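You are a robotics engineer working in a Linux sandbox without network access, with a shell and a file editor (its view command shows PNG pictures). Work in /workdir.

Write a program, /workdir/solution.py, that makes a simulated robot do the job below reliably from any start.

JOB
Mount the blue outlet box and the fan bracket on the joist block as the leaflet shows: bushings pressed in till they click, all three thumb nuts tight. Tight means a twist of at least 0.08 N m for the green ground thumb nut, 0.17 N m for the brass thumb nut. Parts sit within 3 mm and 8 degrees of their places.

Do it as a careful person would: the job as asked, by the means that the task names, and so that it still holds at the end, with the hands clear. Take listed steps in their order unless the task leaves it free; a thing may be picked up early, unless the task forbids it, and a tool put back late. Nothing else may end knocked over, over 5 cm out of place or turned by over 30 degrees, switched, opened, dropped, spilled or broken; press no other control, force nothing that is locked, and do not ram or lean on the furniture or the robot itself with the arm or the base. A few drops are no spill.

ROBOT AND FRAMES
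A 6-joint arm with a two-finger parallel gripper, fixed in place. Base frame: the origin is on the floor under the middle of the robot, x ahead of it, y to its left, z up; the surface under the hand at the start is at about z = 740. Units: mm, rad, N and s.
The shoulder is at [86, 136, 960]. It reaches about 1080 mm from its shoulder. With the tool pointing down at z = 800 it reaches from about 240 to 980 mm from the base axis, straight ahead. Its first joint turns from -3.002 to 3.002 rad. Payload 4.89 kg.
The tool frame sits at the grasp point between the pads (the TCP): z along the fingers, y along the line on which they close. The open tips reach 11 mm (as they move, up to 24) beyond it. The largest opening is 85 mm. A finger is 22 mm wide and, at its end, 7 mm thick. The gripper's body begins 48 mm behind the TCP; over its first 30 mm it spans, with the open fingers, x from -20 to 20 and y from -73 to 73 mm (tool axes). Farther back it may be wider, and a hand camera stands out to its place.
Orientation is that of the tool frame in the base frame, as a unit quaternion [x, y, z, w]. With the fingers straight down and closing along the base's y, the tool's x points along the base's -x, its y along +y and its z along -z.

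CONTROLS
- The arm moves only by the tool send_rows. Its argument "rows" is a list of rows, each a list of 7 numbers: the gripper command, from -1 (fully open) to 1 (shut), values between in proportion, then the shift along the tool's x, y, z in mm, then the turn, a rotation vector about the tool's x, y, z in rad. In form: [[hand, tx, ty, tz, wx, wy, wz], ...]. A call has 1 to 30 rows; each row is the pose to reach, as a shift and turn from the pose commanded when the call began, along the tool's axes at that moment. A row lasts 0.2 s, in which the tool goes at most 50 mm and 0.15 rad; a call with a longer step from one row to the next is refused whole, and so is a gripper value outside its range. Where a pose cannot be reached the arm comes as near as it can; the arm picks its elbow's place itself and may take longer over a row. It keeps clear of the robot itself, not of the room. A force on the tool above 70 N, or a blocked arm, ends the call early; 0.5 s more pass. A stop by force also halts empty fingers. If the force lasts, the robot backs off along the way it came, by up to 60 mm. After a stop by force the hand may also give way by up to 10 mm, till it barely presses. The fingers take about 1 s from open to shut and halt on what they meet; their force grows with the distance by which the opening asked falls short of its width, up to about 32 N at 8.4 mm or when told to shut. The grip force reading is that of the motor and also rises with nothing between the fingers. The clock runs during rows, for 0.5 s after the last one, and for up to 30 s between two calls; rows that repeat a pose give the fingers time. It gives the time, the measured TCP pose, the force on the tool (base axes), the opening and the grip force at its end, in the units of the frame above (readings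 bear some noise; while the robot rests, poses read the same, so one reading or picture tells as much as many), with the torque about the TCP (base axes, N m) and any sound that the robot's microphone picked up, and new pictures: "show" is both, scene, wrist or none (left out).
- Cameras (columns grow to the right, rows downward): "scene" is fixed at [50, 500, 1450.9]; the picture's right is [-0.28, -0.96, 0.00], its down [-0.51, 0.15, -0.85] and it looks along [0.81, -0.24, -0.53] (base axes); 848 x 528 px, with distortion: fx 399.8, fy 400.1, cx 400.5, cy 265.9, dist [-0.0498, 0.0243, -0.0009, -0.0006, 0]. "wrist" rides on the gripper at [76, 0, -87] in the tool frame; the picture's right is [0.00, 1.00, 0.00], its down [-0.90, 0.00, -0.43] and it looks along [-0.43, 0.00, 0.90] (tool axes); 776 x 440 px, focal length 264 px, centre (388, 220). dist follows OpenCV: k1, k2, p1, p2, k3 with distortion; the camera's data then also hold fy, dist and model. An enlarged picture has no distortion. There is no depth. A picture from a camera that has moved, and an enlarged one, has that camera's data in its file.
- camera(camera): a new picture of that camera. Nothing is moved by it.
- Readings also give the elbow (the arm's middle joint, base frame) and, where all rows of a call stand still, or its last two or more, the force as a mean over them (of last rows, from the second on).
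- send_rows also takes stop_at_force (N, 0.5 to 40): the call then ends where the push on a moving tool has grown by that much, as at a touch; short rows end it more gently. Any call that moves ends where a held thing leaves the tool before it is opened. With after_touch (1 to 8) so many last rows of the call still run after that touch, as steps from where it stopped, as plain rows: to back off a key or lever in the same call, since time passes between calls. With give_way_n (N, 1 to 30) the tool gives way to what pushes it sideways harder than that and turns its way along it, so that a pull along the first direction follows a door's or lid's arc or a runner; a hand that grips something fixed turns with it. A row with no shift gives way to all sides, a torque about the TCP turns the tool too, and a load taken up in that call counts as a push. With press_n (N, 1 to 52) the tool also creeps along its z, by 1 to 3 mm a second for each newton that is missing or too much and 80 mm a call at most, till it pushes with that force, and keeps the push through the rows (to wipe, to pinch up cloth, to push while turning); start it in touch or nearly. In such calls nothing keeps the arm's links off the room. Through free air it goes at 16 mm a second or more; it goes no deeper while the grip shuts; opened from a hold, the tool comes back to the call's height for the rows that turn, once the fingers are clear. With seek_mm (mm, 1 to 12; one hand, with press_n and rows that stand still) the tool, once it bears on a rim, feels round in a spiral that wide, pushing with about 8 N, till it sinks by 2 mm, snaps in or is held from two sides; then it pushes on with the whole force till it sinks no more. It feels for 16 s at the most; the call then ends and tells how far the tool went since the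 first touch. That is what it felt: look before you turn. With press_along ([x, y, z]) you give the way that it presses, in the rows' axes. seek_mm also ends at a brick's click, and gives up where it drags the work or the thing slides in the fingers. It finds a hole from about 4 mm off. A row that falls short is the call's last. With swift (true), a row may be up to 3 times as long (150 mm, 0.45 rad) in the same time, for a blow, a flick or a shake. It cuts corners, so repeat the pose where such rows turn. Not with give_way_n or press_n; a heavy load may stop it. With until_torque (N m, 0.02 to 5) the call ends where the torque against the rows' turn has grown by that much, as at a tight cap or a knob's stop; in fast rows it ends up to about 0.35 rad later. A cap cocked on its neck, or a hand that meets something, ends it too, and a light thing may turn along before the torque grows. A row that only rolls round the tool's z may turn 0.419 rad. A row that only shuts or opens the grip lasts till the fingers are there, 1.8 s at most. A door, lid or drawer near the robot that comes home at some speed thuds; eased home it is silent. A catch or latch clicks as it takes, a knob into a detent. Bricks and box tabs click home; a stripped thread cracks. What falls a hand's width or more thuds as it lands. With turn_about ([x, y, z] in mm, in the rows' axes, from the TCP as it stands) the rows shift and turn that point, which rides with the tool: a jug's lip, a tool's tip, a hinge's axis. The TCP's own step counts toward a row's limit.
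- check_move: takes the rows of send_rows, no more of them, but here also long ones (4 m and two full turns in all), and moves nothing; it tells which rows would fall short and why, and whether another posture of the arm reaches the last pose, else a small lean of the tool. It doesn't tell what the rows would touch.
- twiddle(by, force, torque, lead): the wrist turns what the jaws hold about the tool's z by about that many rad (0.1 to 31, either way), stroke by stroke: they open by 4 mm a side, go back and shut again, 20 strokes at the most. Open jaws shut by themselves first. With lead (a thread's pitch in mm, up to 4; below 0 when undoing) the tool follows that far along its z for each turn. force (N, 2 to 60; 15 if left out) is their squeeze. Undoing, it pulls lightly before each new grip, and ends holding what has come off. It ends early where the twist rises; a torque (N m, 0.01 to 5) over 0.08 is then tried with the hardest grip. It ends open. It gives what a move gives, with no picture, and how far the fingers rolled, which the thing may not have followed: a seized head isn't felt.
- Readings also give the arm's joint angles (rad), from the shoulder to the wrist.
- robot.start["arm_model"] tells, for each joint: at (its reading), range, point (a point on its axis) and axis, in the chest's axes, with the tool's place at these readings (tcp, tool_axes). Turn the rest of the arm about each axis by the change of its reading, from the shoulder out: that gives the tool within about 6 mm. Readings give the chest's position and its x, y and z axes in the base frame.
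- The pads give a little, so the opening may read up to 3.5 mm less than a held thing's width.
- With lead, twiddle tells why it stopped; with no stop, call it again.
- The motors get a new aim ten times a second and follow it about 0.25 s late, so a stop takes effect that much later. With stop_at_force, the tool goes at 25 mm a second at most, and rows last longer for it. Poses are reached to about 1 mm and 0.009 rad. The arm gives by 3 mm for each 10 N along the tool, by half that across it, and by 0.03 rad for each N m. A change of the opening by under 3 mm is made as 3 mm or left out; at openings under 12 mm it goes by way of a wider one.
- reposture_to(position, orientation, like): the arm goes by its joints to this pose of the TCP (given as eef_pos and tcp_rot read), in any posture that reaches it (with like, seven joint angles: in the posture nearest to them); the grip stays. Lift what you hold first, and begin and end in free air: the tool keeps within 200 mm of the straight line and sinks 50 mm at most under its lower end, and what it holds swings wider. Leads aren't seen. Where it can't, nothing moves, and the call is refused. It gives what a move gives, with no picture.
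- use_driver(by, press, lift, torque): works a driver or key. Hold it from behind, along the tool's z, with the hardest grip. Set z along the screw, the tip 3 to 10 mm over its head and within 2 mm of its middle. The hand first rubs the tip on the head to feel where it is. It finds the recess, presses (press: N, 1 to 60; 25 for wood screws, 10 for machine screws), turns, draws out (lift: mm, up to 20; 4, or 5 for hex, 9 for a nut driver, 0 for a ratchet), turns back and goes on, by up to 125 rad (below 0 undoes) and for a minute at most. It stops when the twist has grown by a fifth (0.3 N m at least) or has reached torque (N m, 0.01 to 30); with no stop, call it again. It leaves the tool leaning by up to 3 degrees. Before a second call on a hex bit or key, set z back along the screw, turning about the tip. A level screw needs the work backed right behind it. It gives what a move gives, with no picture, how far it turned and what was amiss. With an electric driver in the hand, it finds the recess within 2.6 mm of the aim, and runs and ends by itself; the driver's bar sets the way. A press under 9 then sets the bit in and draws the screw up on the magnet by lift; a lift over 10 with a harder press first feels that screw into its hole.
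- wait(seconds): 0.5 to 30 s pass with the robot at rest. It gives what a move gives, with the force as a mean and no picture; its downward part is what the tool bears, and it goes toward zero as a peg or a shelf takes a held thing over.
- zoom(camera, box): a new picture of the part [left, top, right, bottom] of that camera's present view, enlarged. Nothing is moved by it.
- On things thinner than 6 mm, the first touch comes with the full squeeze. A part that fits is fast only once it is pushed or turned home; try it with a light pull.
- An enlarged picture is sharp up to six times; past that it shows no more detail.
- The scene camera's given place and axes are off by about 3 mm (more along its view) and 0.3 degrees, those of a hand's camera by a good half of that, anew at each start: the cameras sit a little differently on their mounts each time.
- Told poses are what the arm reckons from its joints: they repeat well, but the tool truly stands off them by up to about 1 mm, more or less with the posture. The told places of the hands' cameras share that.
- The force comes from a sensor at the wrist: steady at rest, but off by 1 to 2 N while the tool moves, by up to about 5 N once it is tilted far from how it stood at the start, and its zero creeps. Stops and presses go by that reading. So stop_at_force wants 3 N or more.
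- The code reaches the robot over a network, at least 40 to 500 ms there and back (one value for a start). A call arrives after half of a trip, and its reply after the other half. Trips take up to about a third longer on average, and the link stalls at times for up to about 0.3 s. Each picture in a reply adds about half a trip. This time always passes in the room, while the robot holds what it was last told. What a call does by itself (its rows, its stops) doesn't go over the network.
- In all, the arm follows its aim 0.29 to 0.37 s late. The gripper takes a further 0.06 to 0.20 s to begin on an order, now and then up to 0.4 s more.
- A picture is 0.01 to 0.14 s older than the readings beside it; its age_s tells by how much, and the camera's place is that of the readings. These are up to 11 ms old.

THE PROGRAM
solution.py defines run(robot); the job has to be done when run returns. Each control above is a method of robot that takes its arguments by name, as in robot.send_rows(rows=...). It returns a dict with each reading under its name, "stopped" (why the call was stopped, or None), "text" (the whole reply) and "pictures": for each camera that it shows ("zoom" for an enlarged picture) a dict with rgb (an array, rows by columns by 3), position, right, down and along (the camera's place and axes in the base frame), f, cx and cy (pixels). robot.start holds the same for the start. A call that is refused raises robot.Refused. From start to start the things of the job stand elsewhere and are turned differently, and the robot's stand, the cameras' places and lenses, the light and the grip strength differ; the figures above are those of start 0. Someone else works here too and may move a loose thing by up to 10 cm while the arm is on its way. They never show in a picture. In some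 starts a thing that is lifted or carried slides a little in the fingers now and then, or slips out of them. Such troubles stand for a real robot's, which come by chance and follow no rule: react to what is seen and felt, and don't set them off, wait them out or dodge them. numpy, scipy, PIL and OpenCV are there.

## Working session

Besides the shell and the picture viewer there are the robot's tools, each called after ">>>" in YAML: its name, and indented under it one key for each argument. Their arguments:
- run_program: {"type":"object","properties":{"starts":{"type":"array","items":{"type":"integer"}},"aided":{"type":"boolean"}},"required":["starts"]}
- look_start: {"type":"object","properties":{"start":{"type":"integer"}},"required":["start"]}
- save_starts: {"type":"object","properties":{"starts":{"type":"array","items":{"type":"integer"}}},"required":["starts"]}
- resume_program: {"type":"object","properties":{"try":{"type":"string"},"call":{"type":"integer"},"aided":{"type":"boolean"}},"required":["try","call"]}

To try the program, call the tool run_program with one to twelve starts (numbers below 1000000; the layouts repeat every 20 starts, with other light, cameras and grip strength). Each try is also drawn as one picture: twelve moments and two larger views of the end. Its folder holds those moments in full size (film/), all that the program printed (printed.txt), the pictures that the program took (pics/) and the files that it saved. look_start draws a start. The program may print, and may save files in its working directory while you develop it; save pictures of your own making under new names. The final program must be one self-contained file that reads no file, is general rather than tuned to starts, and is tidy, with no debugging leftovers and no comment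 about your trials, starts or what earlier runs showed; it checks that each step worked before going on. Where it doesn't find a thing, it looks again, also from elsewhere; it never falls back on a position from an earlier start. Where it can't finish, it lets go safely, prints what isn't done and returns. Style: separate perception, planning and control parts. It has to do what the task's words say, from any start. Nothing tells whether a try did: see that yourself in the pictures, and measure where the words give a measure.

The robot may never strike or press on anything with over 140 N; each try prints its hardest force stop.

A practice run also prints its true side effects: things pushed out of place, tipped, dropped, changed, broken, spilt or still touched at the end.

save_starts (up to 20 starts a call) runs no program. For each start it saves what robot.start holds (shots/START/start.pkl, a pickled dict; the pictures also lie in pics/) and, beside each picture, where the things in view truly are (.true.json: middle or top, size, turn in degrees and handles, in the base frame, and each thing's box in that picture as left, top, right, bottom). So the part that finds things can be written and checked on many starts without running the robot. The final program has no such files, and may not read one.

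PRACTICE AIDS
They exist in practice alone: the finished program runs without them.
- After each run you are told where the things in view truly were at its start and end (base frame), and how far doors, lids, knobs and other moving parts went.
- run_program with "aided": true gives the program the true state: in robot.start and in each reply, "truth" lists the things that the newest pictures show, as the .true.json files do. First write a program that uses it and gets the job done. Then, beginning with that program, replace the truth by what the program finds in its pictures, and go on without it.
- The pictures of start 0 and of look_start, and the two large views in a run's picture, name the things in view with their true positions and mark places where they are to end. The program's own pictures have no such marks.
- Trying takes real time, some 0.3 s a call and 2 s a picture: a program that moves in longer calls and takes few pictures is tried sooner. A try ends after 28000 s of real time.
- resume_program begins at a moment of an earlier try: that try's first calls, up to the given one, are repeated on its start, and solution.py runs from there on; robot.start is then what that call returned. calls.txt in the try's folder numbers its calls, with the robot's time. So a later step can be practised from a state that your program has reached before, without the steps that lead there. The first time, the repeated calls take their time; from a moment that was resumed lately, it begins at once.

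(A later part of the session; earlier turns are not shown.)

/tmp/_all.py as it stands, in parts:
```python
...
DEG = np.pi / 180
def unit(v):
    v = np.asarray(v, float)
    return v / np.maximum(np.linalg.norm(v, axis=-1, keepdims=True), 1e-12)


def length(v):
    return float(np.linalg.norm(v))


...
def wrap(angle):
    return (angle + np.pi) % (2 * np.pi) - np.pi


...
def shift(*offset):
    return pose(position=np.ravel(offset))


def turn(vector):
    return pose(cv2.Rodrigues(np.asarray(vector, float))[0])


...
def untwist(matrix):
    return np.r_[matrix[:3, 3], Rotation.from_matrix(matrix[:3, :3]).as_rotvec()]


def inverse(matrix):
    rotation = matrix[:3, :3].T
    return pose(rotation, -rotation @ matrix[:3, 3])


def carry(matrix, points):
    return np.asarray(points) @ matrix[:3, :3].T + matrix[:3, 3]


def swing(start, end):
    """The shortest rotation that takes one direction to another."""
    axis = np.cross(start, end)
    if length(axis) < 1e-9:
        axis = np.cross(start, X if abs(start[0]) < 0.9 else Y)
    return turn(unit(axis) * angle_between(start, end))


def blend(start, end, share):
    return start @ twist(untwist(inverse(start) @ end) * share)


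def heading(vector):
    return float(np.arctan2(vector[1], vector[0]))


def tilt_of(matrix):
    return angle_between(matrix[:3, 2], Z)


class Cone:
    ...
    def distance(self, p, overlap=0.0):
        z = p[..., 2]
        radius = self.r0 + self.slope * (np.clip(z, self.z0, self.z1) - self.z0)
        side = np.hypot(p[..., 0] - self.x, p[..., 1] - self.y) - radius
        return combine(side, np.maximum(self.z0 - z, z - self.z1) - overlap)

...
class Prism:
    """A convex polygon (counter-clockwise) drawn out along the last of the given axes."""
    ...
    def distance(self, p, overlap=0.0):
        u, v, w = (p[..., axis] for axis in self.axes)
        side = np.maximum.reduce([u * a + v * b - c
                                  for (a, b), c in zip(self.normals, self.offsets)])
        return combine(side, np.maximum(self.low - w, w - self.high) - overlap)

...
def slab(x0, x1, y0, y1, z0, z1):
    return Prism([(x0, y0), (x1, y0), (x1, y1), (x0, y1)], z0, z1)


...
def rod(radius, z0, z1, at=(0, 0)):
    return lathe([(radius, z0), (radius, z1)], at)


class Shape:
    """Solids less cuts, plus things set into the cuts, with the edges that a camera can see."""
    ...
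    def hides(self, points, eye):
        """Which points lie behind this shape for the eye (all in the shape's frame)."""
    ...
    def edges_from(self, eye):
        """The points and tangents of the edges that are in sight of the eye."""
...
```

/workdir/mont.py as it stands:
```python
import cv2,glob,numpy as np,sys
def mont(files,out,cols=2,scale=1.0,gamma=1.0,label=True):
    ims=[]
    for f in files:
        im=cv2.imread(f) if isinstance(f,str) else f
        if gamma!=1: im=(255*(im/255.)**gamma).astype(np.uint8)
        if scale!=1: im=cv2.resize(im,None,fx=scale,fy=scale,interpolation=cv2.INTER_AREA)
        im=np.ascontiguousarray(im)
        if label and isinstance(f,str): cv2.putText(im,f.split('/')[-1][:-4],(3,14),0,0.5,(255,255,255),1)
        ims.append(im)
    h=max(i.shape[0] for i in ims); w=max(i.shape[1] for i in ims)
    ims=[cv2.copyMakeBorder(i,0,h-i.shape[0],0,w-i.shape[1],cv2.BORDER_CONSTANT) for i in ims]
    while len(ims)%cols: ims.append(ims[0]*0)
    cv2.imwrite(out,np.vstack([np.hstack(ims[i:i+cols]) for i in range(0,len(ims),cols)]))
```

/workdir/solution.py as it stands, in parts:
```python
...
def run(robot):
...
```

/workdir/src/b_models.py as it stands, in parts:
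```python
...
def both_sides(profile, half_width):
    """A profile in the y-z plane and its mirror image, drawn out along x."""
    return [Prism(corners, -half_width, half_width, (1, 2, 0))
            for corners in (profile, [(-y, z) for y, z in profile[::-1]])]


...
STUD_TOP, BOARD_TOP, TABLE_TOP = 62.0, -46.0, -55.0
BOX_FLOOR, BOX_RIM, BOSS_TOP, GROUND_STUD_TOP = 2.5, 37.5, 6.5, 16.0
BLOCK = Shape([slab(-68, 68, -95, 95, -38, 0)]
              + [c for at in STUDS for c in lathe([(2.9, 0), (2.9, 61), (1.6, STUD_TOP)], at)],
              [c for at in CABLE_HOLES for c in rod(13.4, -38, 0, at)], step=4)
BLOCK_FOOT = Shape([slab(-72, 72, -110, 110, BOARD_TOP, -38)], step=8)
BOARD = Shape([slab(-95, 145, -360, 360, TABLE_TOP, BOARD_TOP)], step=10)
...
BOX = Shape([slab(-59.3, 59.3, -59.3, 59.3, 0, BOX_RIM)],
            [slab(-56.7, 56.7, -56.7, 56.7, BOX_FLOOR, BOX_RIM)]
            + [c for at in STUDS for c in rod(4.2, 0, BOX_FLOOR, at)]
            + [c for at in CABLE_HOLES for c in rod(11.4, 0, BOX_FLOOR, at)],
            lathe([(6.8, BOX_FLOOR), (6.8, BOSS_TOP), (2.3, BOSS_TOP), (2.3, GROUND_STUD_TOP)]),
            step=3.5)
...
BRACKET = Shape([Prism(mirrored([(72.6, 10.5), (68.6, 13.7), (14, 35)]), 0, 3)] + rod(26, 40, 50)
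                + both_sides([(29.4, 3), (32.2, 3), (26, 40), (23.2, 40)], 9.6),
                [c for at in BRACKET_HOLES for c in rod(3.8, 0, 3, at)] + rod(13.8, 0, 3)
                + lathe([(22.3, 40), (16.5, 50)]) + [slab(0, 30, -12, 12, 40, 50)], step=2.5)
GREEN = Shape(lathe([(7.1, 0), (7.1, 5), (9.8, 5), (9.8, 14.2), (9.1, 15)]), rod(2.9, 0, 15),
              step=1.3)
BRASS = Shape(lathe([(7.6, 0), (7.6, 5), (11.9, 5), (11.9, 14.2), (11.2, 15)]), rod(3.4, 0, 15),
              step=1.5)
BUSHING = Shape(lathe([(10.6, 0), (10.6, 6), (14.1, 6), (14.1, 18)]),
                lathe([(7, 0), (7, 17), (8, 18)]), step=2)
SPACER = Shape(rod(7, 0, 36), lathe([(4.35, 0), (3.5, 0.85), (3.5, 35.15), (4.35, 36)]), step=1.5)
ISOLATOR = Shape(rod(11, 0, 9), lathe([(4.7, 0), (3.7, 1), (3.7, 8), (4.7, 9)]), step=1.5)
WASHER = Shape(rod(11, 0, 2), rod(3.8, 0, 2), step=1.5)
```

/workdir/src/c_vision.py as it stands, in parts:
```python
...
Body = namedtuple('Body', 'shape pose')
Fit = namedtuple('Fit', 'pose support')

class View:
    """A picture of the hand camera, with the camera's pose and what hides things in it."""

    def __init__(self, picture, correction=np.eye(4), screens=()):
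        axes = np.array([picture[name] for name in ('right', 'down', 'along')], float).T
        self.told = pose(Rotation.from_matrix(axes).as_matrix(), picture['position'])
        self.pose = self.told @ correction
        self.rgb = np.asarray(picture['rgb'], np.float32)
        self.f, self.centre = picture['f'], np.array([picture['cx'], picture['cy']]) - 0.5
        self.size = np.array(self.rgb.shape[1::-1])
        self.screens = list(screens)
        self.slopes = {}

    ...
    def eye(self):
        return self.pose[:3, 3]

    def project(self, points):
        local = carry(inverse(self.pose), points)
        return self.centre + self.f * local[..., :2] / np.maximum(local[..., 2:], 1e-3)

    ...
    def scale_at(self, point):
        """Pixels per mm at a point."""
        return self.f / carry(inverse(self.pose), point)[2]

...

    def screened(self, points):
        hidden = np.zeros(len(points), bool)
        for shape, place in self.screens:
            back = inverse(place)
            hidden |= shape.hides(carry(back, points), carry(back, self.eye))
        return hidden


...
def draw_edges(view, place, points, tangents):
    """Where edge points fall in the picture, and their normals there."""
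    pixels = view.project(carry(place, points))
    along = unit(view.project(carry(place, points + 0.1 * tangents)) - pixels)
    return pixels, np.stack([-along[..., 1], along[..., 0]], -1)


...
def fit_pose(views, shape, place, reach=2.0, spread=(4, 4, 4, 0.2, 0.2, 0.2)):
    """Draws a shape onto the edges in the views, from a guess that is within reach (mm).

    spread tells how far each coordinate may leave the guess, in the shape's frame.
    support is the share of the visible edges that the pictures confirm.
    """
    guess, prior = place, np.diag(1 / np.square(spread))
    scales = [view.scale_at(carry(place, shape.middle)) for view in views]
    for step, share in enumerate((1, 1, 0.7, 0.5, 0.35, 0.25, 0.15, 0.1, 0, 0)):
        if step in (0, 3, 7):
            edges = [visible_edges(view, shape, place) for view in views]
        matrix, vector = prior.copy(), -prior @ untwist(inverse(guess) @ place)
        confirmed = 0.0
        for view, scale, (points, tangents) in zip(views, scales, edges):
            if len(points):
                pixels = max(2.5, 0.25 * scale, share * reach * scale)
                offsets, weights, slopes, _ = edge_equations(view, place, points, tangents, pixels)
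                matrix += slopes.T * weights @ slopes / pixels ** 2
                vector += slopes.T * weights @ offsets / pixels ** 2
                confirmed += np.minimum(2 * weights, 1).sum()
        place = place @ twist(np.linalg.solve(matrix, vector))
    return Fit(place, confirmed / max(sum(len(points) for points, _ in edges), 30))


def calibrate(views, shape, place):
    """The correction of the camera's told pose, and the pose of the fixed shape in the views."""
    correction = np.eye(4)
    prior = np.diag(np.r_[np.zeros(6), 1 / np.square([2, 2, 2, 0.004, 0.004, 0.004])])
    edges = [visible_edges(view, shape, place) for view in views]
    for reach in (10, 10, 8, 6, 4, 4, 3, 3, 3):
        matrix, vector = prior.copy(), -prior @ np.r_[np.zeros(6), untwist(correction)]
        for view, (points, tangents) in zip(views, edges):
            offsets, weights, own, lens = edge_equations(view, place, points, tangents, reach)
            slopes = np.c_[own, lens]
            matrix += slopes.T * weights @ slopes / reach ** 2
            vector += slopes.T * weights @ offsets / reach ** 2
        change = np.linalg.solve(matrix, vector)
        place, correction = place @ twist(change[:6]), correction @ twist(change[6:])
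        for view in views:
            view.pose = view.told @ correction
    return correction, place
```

```bash
cd /workdir
cat >> src/b_models.py <<'E'

# width: across the jaws; band: the heights between which the jaws bear on it;
# tips: how far above its underside the fingertips end; flips: both ends are alike.
Kind = namedtuple('Kind', 'name shape width band tips flips')
OUTLET_BOX = Kind('blue outlet box', BOX, 2.6, (15, BOX_RIM), 15, False)
FAN_BRACKET = Kind('fan bracket', BRACKET, 52, (40, 50), 39.5, False)
GREEN_NUT = Kind('green ground thumb nut', GREEN, 19.6, (5, 14.2), 4, False)
BRASS_NUT = Kind('brass thumb nut', BRASS, 23.8, (5, 14.2), 5, False)
CABLE_BUSHING = Kind('cable bushing', BUSHING, 28.2, (6, 18), 7.5, False)
STEEL_SPACER = Kind('steel spacer', SPACER, 14, (0, 36), 22, True)
RUBBER_ISOLATOR = Kind('rubber isolator', ISOLATOR, 22, (0, 9), 1.5, True)
WIDE_WASHER = Kind('wide washer', WASHER, 22, (0, 2), -2.5, True)
LARGE = (OUTLET_BOX, FAN_BRACKET)

FULL_OPENING, PAD_HALF_WIDTH = 85.0, 11.0
CAMERA_PITCH = 25.5 * DEG
CAMERA_MOUNT = shift(75.1, 0, -87.2) @ turn(-CAMERA_PITCH * Y) @ turn(np.pi / 2 * Z)


def tip_reach(opening):
    """How far the fingertips reach beyond the TCP."""
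    return np.sqrt(57.15 ** 2 - (opening / 2 - 4.9) ** 2) - 32.3


@lru_cache(None)
def fingers(opening):
    """The pads, their linkages and the palm, in the tool frame."""
    y, z = opening / 2, tip_reach(opening)
    outer = max(63, y + 31)
    return Shape(
        both_sides([(y, z - 38), (y + 6.5, z - 38), (y + 6.5, z), (y, z)], PAD_HALF_WIDTH)
        + both_sides([(y + 5, z - 40), (y + 13, z - 40), (y + 13, z - 6), (y + 5, z - 6)], 7.5)
        + both_sides([(min(y, 7), -87), (40, -100), (outer, -72 - y / 2), (y + 33, z - 45),
                      (y + 15, z - 38), (y, z - 38)], 14)
        + [Prism([(-42, -100), (42, -100), (42, -80), (25, -50), (-25, -50), (-42, -80)],
                 -19.5, 19.5, (1, 2, 0))], step=4)


def skin(shape, step):
    """Points all over a shape's surface."""
    axes = [np.arange(a - step, b + step, step)
            for a, b in zip(shape.points.min(0), shape.points.max(0))]
    grid = np.stack(np.meshgrid(*axes), -1).reshape(-1, 3)
    depth = shape.distance(grid)
    return np.vstack([shape.points, grid[(depth <= 0) & (depth > -step)]])


HAND_BODY = skin(Shape(rod(38.5, -215, -100) + [slab(62, 100, -13, 13, -120, -84),
                                                slab(36, 70, -6, 6, -130, -105),
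                                                slab(-55, -30, -15, 15, -125, -84)], step=10), 12)


@lru_cache(None)
def hand_points(opening):
    """Points on the hand, and the gap that each should keep from things."""
    points = np.vstack([skin(fingers(opening), 6), HAND_BODY])
    return points, 0.7 + 0.045 * np.maximum(tip_reach(opening) - points[:, 2] - 12, 0)
E
python3 - <<'E'
s=open('/workdir/src/c_vision.py').read()
s=s.replace('''    def __init__(self, picture, correction=np.eye(4), screens=()):
        axes = np.array([picture[name] for name in ('right', 'down', 'along')], float).T
        self.told = pose(Rotation.from_matrix(axes).as_matrix(), picture['position'])
        self.pose = self.told @ correction
''','''    def __init__(self, picture, tcp, mount, opening):
        axes = np.array([picture[name] for name in ('right', 'down', 'along')], float).T
        self.tool = pose(Rotation.from_matrix(axes).as_matrix() @ CAMERA_MOUNT[:3, :3].T, tcp)
        self.pose = self.tool @ mount
        self.hand = Body(fingers(round(opening)), self.tool)
''')
s=s.replace('''        self.screens = list(screens)
''','''        self.screens = []
''')
s=s.replace("for shape, place in self.screens:\n            back = inverse(place)\n            hidden |= shape.hides(carry(back, points), carry(back, self.eye))",
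"for shape, place in [self.hand] + self.screens:\n            back = inverse(place)\n            hidden[~hidden] = shape.hides(carry(back, points[~hidden]), carry(back, self.eye))")
s=s.replace('''    def screened(self''','''    def directions(self, shrink):
        """The edges' doubled direction as (cos, sin) in a shrunk picture; 0 where it is plain."""
        if ('directions', shrink) not in self.slopes:
            small = cv2.resize(self.rgb, None, fx=shrink, fy=shrink, interpolation=cv2.INTER_AREA)
            small = cv2.GaussianBlur(small, (0, 0), 0.7)
            gx, gy = (cv2.Sobel(small, cv2.CV_32F, *order) for order in ((1, 0), (0, 1)))
            xx, yy, xy = (gx * gx).sum(2), (gy * gy).sum(2), (gx * gy).sum(2)
            grain = 9 * np.percentile(xx + yy, 40) + 400
            field = np.dstack([xx - yy, 2 * xy]) / (xx + yy + grain)[..., None]
            self.slopes['directions', shrink] = cv2.GaussianBlur(field, (0, 0), 0.7)
        return self.slopes['directions', shrink]

    def screened(self''')
s=s.replace("Fit = namedtuple('Fit', 'pose support')","Fit = namedtuple('Fit', 'pose support merit')")
s=s.replace("""    support is the share of the visible edges that the pictures confirm.
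""","""    support is the share of the visible edges that the pictures confirm; merit weighs the
    confirmed edges against the missing ones, to compare two fits of one shape.
""")
s=s.replace("""    return Fit(place, confirmed / max(sum(len(points) for points, _ in edges), 30))
""","""    count = sum(len(points) for points, _ in edges)
    return Fit(place, confirmed / max(count, 30), confirmed - 0.45 * count)


def slide(view, shape, guess, radius, normal=Z):
    \"\"\"Slides a guess across the picture, within a plane, to where its edges match best.\"\"\"
    middle = carry(guess, shape.middle)
    scale = view.scale_at(middle)
    shrink = min(1.0, 1 / round(max(1, 2 * scale * shape.radius ** 0.6 / 7)) * 2)
    points, tangents = shape.edges_from(carry(inverse(guess), view.eye))
    pixels, normals = draw_edges(view, guess, points, tangents)
    doubled = np.c_[normals[:, 0] ** 2 - normals[:, 1] ** 2, 2 * normals[:, 0] * normals[:, 1]]
    span = int(np.ceil(radius * scale * shrink))
    field = np.pad(view.directions(shrink), ((2 * span + 1,) * 2, (2 * span + 1,) * 2, (0, 0)))
    corners = np.round((pixels + 0.5) * shrink - 0.5).astype(int) + span + 1
    corners = np.clip(corners, 0, np.array(field.shape[1::-1]) - 2 * span - 1)
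    windows = np.lib.stride_tricks.sliding_window_view(field, (2 * span + 1,) * 2, (0, 1))
    scores = np.tensordot(doubled, windows[corners[:, 1], corners[:, 0]], 2)
    row, column = np.unravel_index(np.argmax(scores), scores.shape)
    ray = view.ray(view.project(middle) + (np.array([column, row]) - span) / shrink)
    moved = view.eye + ray * ((middle - view.eye) @ normal) / (ray @ normal)
    return scores[row, column] - 0.12 * len(points), shift(moved - middle) @ guess


def rock(view, shape, score, place, normal):
    \"\"\"Turns a match about its own axes, in ever smaller steps, while that improves it.\"\"\"
    for angle in np.array([8, 4, 2]) * DEG:
        for axis, sign in product((Z, X, Y), (1, -1)):
            turned = place @ shift(shape.middle) @ turn(sign * angle * axis) @ shift(-shape.middle)
            score, place = max((score, place), slide(view, shape, turned, 6, normal),
                               key=lambda match: match[0])
    return place


def search(views, shape, guesses, radius, normal=Z, keep=4):
    \"\"\"Fits of the most promising guesses, the best first. The first view leads.\"\"\"
    matches = sorted((slide(views[0], shape, guess, radius, normal) for guess in guesses),
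                     key=lambda match: -match[0])[:keep]
    fits = []
    for score, place in matches:
        if shape.radius > 40:
            place = rock(views[0], shape, score, place, normal)
        fit = fit_pose(views[:1], shape, place, 1.2 + shape.radius / 40, (6, 6, 6, 0.3, 0.3, 0.3))
        fits.append(fit_pose(views, shape, fit.pose, 1.5))
    return sorted(fits, key=lambda fit: -fit.merit)
""")
s=s.replace('''"""The correction of the camera's told pose, and the pose of the fixed shape in the views."""''','''"""The camera's true place on the hand, and the pose of the fixed shape in the views."""''')
s=s.replace("view.pose = view.told @ correction\n    return correction, place","view.pose = view.tool @ CAMERA_MOUNT @ correction\n    return CAMERA_MOUNT @ correction, place")
open('/workdir/src/c_vision.py','w').write(s)
E
cat > src/e_bench.py <<'E'


# ======================================================================================
# Planning: what stands where, and where the arm can go
# ======================================================================================

class Trouble(Exception):
    """A step did not work as planned."""


class Thing:
    """A loose part, or what may be one."""

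    def __init__(self, kind, place, support=0.0):
        self.kind, self.pose, self.support = kind, place, support

    @property
    def body(self):
        return Body(self.kind.shape, self.pose)

    @property
    def middle(self):
        return carry(self.pose, self.kind.shape.middle)


def gaps(bodies, points, limit):
    """The distances of points from the nearest body, up to a limit."""
    result = np.full(len(points), float(limit))
    for shape, place in bodies:
        near = ((points - carry(place, shape.middle)) ** 2).sum(1) < (shape.radius + limit) ** 2
        if near.any():
            result[near] = np.minimum(result[near],
                                      shape.distance(carry(inverse(place), points[near])))
    return result


class Bench:
    """The work place: table, board and block, the parts on them, and the room's other things."""

    CELL = 8.0
    CORNER = np.array([-480.0, -880.0, TABLE_TOP])
    CELLS = (150, 220, 70)

    def __init__(self, block):
        self.block = block
        self.frame = shift(block[:3, 3]) @ turn(heading(block[:3, 0]) * Z)
        self.loose, self.mounted = [], []
        self.room = np.full(self.CELLS, 200, np.float32)

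    @property
    def table(self):
        return self.frame[2, 3] + TABLE_TOP

    def bodies(self, but=None):
        return ([Body(BLOCK, self.block), Body(BLOCK_FOOT, self.frame), Body(BOARD, self.frame)]
                + [thing.body for thing in self.mounted + self.loose if thing is not but])

    def set_heights(self, heights):
        """Takes a map of how far the room's other things rise over the table."""
        levels = (np.arange(self.CELLS[2]) + 0.5) * self.CELL
        taken = heights[..., None] > levels
        outside, inside = (ndimage.distance_transform_edt(mask) for mask in (~taken, taken))
        self.room = (np.where(taken, 0.5 - inside, outside - 0.5) * self.CELL).astype(np.float32)

    def room_gaps(self, points):
        cells = (carry(inverse(self.frame), points) - self.CORNER) / self.CELL - 0.5
        return ndimage.map_coordinates(self.room, cells.T, order=1, mode='nearest')

    def gaps(self, points, but=None, limit=40):
        """Distances from the table and from all things of the kit."""
        return np.minimum(gaps(self.bodies(but), points, limit), points[:, 2] - self.table)

    def hit(self, start, direction):
        """Where a ray first meets the table, the board, the block or what is mounted on it."""
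        fixed = self.bodies()[:3 + len(self.mounted)]
        end = (self.table - start[2]) / direction[2]
        points = start + np.arange(max(0, end + 170 / direction[2]), end + 1)[:, None] * direction
        inside = gaps(fixed, points, 1) < 0
        return points[np.argmax(inside) if inside.any() else -1]

    def ground(self, point):
        return self.hit(np.r_[point[:2], self.table + 170], -Z)[2]

    def open_sight(self, eye, point, but=None):
        """Whether nothing stands between an eye and a point."""
        line = point + np.arange(25, length(eye - point), 3)[:, None] * unit(eye - point)
        return self.gaps(line, but).min() > 5 and self.room_gaps(line).min() > 0


class Kinematics:
    """The arm's joints, from the robot's own description of them."""

    def __init__(self, start):
        model = start['arm_model']
        self.used = [i for i, axis in enumerate(model['axis']) if any(axis)]
        self.chest = pose(np.array(start['chest axes']).T, start['chest position'])
        self.at, self.range, self.points, self.axes = (
            np.array(model[name], float)[self.used] for name in ('at', 'range', 'point', 'axis'))
        self.tool = pose(Rotation.from_matrix(np.array(model['tool_axes']).T).as_matrix(),
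                         model['tcp'])
        elbow, wrist, offset, _ = self.points[2:]
        knuckle = carry(self.tool, -242 * Z)
        self.balls = [(2, np.linspace(elbow, wrist, 7)), (3, np.linspace(wrist, offset, 3)),
                      (4, np.linspace(offset, knuckle, 3))]

    def links(self, joints):
        link, links = self.chest, []
        for angle, point, axis in zip(joints - self.at, self.points, self.axes):
            step = turn(angle * unit(axis))
            step[:3, 3] = point - step[:3, :3] @ point
            link = link @ step
            links.append(link)
        return links

    def forward(self, joints):
        return self.links(joints)[-1] @ self.tool

    def spine(self, joints):
        """Points in the middle of the forearm and the wrist."""
        links = self.links(joints)
        return np.vstack([carry(links[index], points) for index, points in self.balls])

    def solve(self, goal, joints=None):
        """The joint angles for a tool pose, elbow up; None where it is out of easy reach."""
        if joints is None:
            wrist = carry(goal, -242 * Z)
            base = heading(wrist[:2] - self.points[0, :2]) - 135 / length(wrist[:2])
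            upright = swing(goal[:3, 2], -Z) @ goal
            joints = np.array([base, 0.2, 1.9, 2.1, np.pi / 2,
                               wrap(base - heading(-upright[:3, 0]))])
        for _ in range(25):
            links = self.links(joints)
            tool = links[-1] @ self.tool
            miss = np.r_[goal[:3, 3] - tool[:3, 3],
                         300 * cv2.Rodrigues(goal[:3, :3] @ tool[:3, :3].T)[0].ravel()]
            if length(miss) < 0.05:
                joints[5] = wrap(joints[5])
                easy = ((joints > self.range[:, 0] + 0.06) & (joints < self.range[:, 1] - 0.06))
                return joints if easy.all() and joints[2] > 0.3 and np.sin(joints[4]) > 0.3 else None
            axes = np.array([link[:3, :3] @ axis for link, axis in zip(links, self.axes)])
            arms = tool[:3, 3] - [carry(link, point) for link, point in zip(links, self.points)]
            slopes = np.c_[np.cross(axes, arms), 300 * axes].T
            step = np.linalg.solve(slopes.T @ slopes + 4 * np.eye(6), slopes.T @ miss)
            joints = joints + step / max(1, np.abs(step).max() / 0.5)
        return None
E
cat > src/g_arm.py <<'E'


# ======================================================================================
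# Control
# ======================================================================================

class Arm:
    """Moves the arm to poses of the base frame and takes pictures with its camera."""

    def __init__(self, robot):
        self.robot, self.reply = robot, robot.start
        self.aim = self.pose
        self.asked = min(self.opening, FULL_OPENING)
        self.mount = CAMERA_MOUNT
        self.lens = robot.start['pictures']['wrist']

    @property
    def pose(self):
        return pose(Rotation.from_quat(self.reply['tcp_rot']).as_matrix(), self.reply['eef_pos'])

    @property
    def opening(self):
        return self.reply['opening']

    @property
    def heard(self):
        return self.reply['text'].lower()

    def follow(self, poses, **options):
        """Runs through poses, a row each; False if a force or an obstacle ended that early."""
        grip = float(np.clip(1 - 2 * self.asked / FULL_OPENING, -1, 1))
        for first in range(0, len(poses), 30):
            part, start = poses[first:first + 30], self.aim
            rows = [[grip, *untwist(inverse(start) @ place).tolist()] for place in part]
            self.reply = self.robot.send_rows(rows=rows, **options)
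            self.aim = part[-1]
            if self.reply['stopped']:
                self.aim = self.stopping_place([start] + part)
                return False
        return True

    def stopping_place(self, poses):
        """The pose that stays commanded after a stop: on the way, as far as the tool got."""
        here = self.pose
        way = [blend(a, b, share) for a, b in zip(poses, poses[1:])
               for share in np.linspace(0, 1, 2 + int(5 * length(b[:3, 3] - a[:3, 3])))]
        nearest = min(way, key=lambda place: length(place[:3, 3] - here[:3, 3])
                      + 100 * length(place[:3, :3] - here[:3, :3]))
        return nearest if length(nearest[:3, 3] - here[:3, 3]) < 3 else here

    def run_along(self, way, pace=40):
        """Follows a dense list of poses, starting and ending gently."""
        way = [self.aim] + list(way)
        steps = [untwist(inverse(a) @ b) for a, b in zip(way, way[1:])]
        marks = np.cumsum([0] + [max(length(s[:3]) / pace, length(s[3:]) / 0.13, 1e-6)
                                 for s in steps])
        count = int(np.ceil(marks[-1])) + 2
        paces = np.minimum(np.minimum(np.arange(count), np.arange(count)[::-1]) + 1, 3) / 3
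        places = np.interp(np.cumsum(paces) / paces.sum() * marks[-1], marks, range(len(way)))
        index = np.minimum(places.astype(int), len(way) - 2)
        rows = [blend(way[i], way[i + 1], place - i) for i, place in zip(index, places)]
        if not self.follow(rows + rows[-1:]) or length((self.pose - self.aim)[:3, 3]) > 5:
            self.aim = self.pose
            raise Trouble('the arm did not get where it was sent')

    def move(self, goal, pace=30):
        self.run_along([goal], pace)

    def feel(self, offset, force=4.0, pace=2.0):
        """Shifts slowly in a straight line; False if it met something on the way."""
        count = max(1, int(np.ceil(length(offset) / pace)))
        return self.follow([shift(offset * (i + 1) / count) @ self.aim for i in range(count)],
                           stop_at_force=force)

    def settle(self, position, tolerance=0.25):
        """Corrects the aim until the TCP reads as near to a position as the arm can get it."""
        for _ in range(5):
            miss = position - self.pose[:3, 3]
            if length(miss * (1, 1, 0.4)) < tolerance:
                break
            self.follow([shift(0.7 * miss) @ self.aim] * 2)

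    def grip(self, opening):
        self.asked = float(np.clip(opening, 0, FULL_OPENING))
        self.follow([self.aim] * 3)

    def view(self, picture):
        return View(picture, self.reply['eef_pos'], self.mount, self.opening)

    def wide_view(self):
        return self.view(self.robot.camera(camera='wrist')['pictures']['wrist'])

    def close_view(self, points, margin):
        """An enlarged picture that holds the points and so many mm around them."""
        local = carry(inverse(self.pose @ self.mount), np.atleast_2d(points))
        local[:, 2] = np.maximum(local[:, 2], 20)
        size = np.array(self.lens['rgb'].shape[1::-1])
        pixels = (self.lens['cx'], self.lens['cy']) + self.lens['f'] * local[:, :2] / local[:, 2:]
        around = self.lens['f'] * margin / local[:, 2:] * (1 + (local[:, :2] / local[:, 2:]) ** 2)
        low, high = (np.clip(edge, 0, size) for edge in ((pixels - around).min(0),
                                                         (pixels + around).max(0)))
        half = size / 2 * np.clip(((high - low) / size).max(), 1 / 6, 1)
        middle = np.clip((low + high) / 2, half, size - half)
        box = np.r_[middle - half, middle + half].round().astype(int).tolist()
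        return self.view(self.robot.zoom(camera='wrist', box=box)['pictures']['zoom'])
E
cat > t6.py <<'E'
from dev import *
print(CAMERA_MOUNT, tip_reach(85),tip_reach(21), len(hand_points(30)[0]))
st=pickle.load(open('shots/2/start.pkl','rb')); K=Kinematics(st)
def down(yaw): return turn(yaw*DEG*Z)@pose(np.diag([-1.,1,-1]))
t=time.time()
for p,y in (([380,-60,783.8],0),([970,0,800],0),([950,0,800],90),([260,0,800],0),([200,600,900],170),([200,600,900],-120)): print(K.solve(shift(p)@down(y)))
print((time.time()-t)/6)
D=pickle.load(open('runs/005_start2/views.pkl','rb'))
V=lambda n,m=CAMERA_MOUNT:[View(d[3],d[1],m,85) for d in D if d[0]==n]
t=time.time(); M,P=calibrate(V('block'),BLOCK,shift(547,-191,794)); print(untwist(inverse(CAMERA_MOUNT)@M),untwist(P),time.time()-t)
def rest(shape,R,p,z):
    G=R.copy(); G[:3,3]=np.array(p)-R[:3,:3]@shape.middle; G[2,3]+=z-carry(G,shape.points)[:,2].min(); return G
Rs=[np.eye(4),turn(np.pi*X)]+[turn(a*DEG*Z)@turn(np.pi/2*Y) for a in range(0,360,15)]+[turn(a*DEG*Z)@turn(t*DEG*Y) for a in range(0,360,30) for t in (20,40)]
for n,S,p in (('brass',BRASS,(518,-485,749)),('green',GREEN,(460,-46,749)),('washer',WASHER,(518,-420,758)),('iso',ISOLATOR,(355,-257,740)),('spacer',SPACER,(547,-59,749)),('bush',BUSHING,(604,159,749))):
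    for v in V(n,M)[:2]:
        t=time.time(); f=search([v],S,[rest(S,R,np.array(p)+[4,-5,0],p[2]-3) for R in Rs],12)
        print(n,[(x.pose[:3,3].round(1).tolist(),round(tilt_of(x.pose)/DEG),round(x.support,2),round(x.merit)) for x in f[:3]],round(time.time()-t,2))
for n,S,p,rng in (('box',BOX,(618,22,749),180),('bracket',BRACKET,(642,-410,749),360)):
    for v in V(n,M):
        t=time.time(); f=search([v],S,[rest(S,turn(a*DEG*Z),np.array(p)+[4,-5,0],p[2]-3) for a in range(4,rng,10)],30,keep=3)
        print(n,[(x.pose[:3,3].round(1).tolist(),round(heading(x.pose[:3,0])/DEG),round(tilt_of(x.pose)/DEG),round(x.support,2),round(x.merit)) for x in f[:3]],round(time.time()-t,2))
E
python3 t6.py 2>&1 | sed 's/np.float64//g'
```

```text
[[  0.    -0.9   -0.43  75.1 ]
 [  1.     0.     0.     0.  ]
 [  0.    -0.43   0.9  -87.2 ]
 [  0.     0.     0.     1.  ]] 10.7390810775509 24.574972527465896 1826
[-0.61  0.09  2.63  2.72  1.57 -0.61]
[-0.15  1.3   0.35  1.65  1.57 -0.15]
[-0.15  1.19  0.57  1.76  1.57 -1.72]
None
[ 1.12  0.41  1.72  2.13  1.57 -1.84]
None
0.0026560227076212564
[ 0.02  1.29  0.91  0.    0.   -0.  ] [ 547.25 -190.83  794.2    -0.      0.      0.  ] 0.94063401222229
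brass [([517.3, -485.0, 749.2], 1, (0.7), 37), ([520.3, -486.1, 748.4], 11, (0.58), 16), ([520.5, -484.1, 748.4], 12, (0.55), 12)] 0.42
brass [([516.1, -484.5, 749.6], 1, (0.8), 51), ([516.1, -484.5, 749.6], 1, (0.8), 50), ([516.0, -484.4, 749.8], 1, (0.79), 49)] 0.43
green [([460.9, -46.6, 747.6], 4, (0.82), 46), ([460.3, -45.8, 747.3], 4, (0.81), 42), ([460.2, -45.8, 747.3], 4, (0.8), 41)] 0.41
green [([459.1, -47.0, 749.4], 1, (0.82), 54), ([459.2, -47.1, 749.2], 1, (0.8), 51), ([459.2, -47.0, 749.3], 1, (0.8), 51)] 0.42
washer [([517.8, -420.1, 757.0], 1, (0.88), 40), ([517.8, -420.1, 758.9], 179, (0.88), 40), ([518.0, -420.2, 756.6], 2, (0.87), 39)] 0.3
washer [([517.4, -420.3, 756.7], 0, (0.9), 42), ([517.4, -420.3, 758.7], 180, (0.9), 42), ([518.7, -421.1, 757.9], 79, (0.63), 17)] 0.29
iso [([354.2, -257.7, 748.3], 180, (0.95), 60), ([354.2, -257.7, 739.3], 0, (0.95), 60), ([356.5, -257.1, 738.0], 14, (0.67), 22)] 0.36
iso [([354.2, -257.9, 747.6], 180, (0.97), 61), ([354.2, -257.9, 738.6], 0, (0.97), 61), ([354.2, -257.9, 738.6], 0, (0.95), 60)] 0.37
spacer [([546.9, -59.7, 748.6], 0, (0.93), 60), ([547.0, -59.6, 784.6], 180, (0.93), 60), ([547.2, -50.2, 749.5], 15, (0.75), 38)] 0.37
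spacer [([546.6, -59.2, 784.7], 180, (0.92), 58), ([546.5, -59.4, 748.7], 0, (0.92), 58), ([570.8, -72.6, 750.2], 41, (0.42), -4)] 0.38
bush [([604.0, 158.2, 747.9], 0, (0.84), 51), ([600.5, 160.6, 748.0], 14, (0.55), 11), ([604.2, 162.3, 747.9], 13, (0.54), 10)] 0.4
bush [([603.8, 158.6, 748.3], 1, (0.72), 34), ([608.3, 153.1, 749.7], 22, (0.4), -6), ([605.7, 154.6, 745.3], 11, (0.39), -8)] 0.41
box [([617.5, 21.2, 748.2], -180, 0, (0.85), 207), ([617.5, 21.2, 748.2], 0, 0, (0.85), 207), ([617.5, 21.2, 748.2], 90, 0, (0.8), 182)] 2.35
box [([617.6, 20.9, 748.4], 90, 1, (0.79), 162), ([618.0, 21.3, 747.9], 179, 2, (0.61), 77), ([618.3, 21.4, 747.4], 1, 2, (0.62), 77)] 2.33
box [([617.5, 21.3, 748.4], 0, 1, (0.9), 213), ([617.5, 21.3, 748.4], -180, 1, (0.9), 213), ([617.5, 21.3, 748.4], 90, 1, (0.84), 189)] 2.32
box [([617.9, 21.2, 748.5], -180, 0, (0.89), 217), ([617.9, 21.2, 748.5], 0, 0, (0.89), 217), ([617.9, 21.2, 748.5], 90, 0, (0.83), 188)] 2.34
box [([618.0, 21.0, 748.2], 0, 0, (0.92), 231), ([618.0, 21.0, 748.2], 180, 0, (0.92), 231), ([618.0, 21.0, 748.2], 90, 0, (0.88), 210)] 2.32
bracket [([650.1, -425.4, 748.2], -90, 1, (0.86), 185), ([650.1, -425.4, 748.2], -90, 1, (0.86), 185), ([650.1, -425.4, 748.2], 90, 1, (0.81), 160)] 2.73
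bracket [([650.2, -425.3, 747.7], -90, 0, (0.84), 162), ([650.2, -425.3, 747.7], -90, 0, (0.84), 162), ([653.0, -426.5, 747.4], -94, 3, (0.42), -14)] 2.69
bracket [([635.3, -399.1, 747.3], -90, 0, (0.86), 192), ([635.3, -399.1, 747.3], -90, 0, (0.86), 192), ([635.3, -399.1, 747.3], 90, 0, (0.78), 156)] 2.78
bracket [([634.9, -399.1, 747.8], -90, 0, (0.87), 142), ([634.9, -399.1, 747.8], -90, 0, (0.87), 142), ([634.9, -399.1, 747.9], 90, 0, (0.75), 103)] 2.46
bracket [([635.4, -399.0, 748.2], -90, 0, (0.84), 137), ([635.4, -399.0, 748.2], -90, 0, (0.84), 137), ([633.2, -401.1, 745.9], -67, 2, (0.41), -16)] 2.57
bracket [([635.1, -398.9, 747.9], -90, 0, (0.83), 162), ([635.1, -398.9, 747.9], -90, 0, (0.83), 162), ([635.1, -398.9, 748.0], 90, 0, (0.75), 128)] 2.62
```

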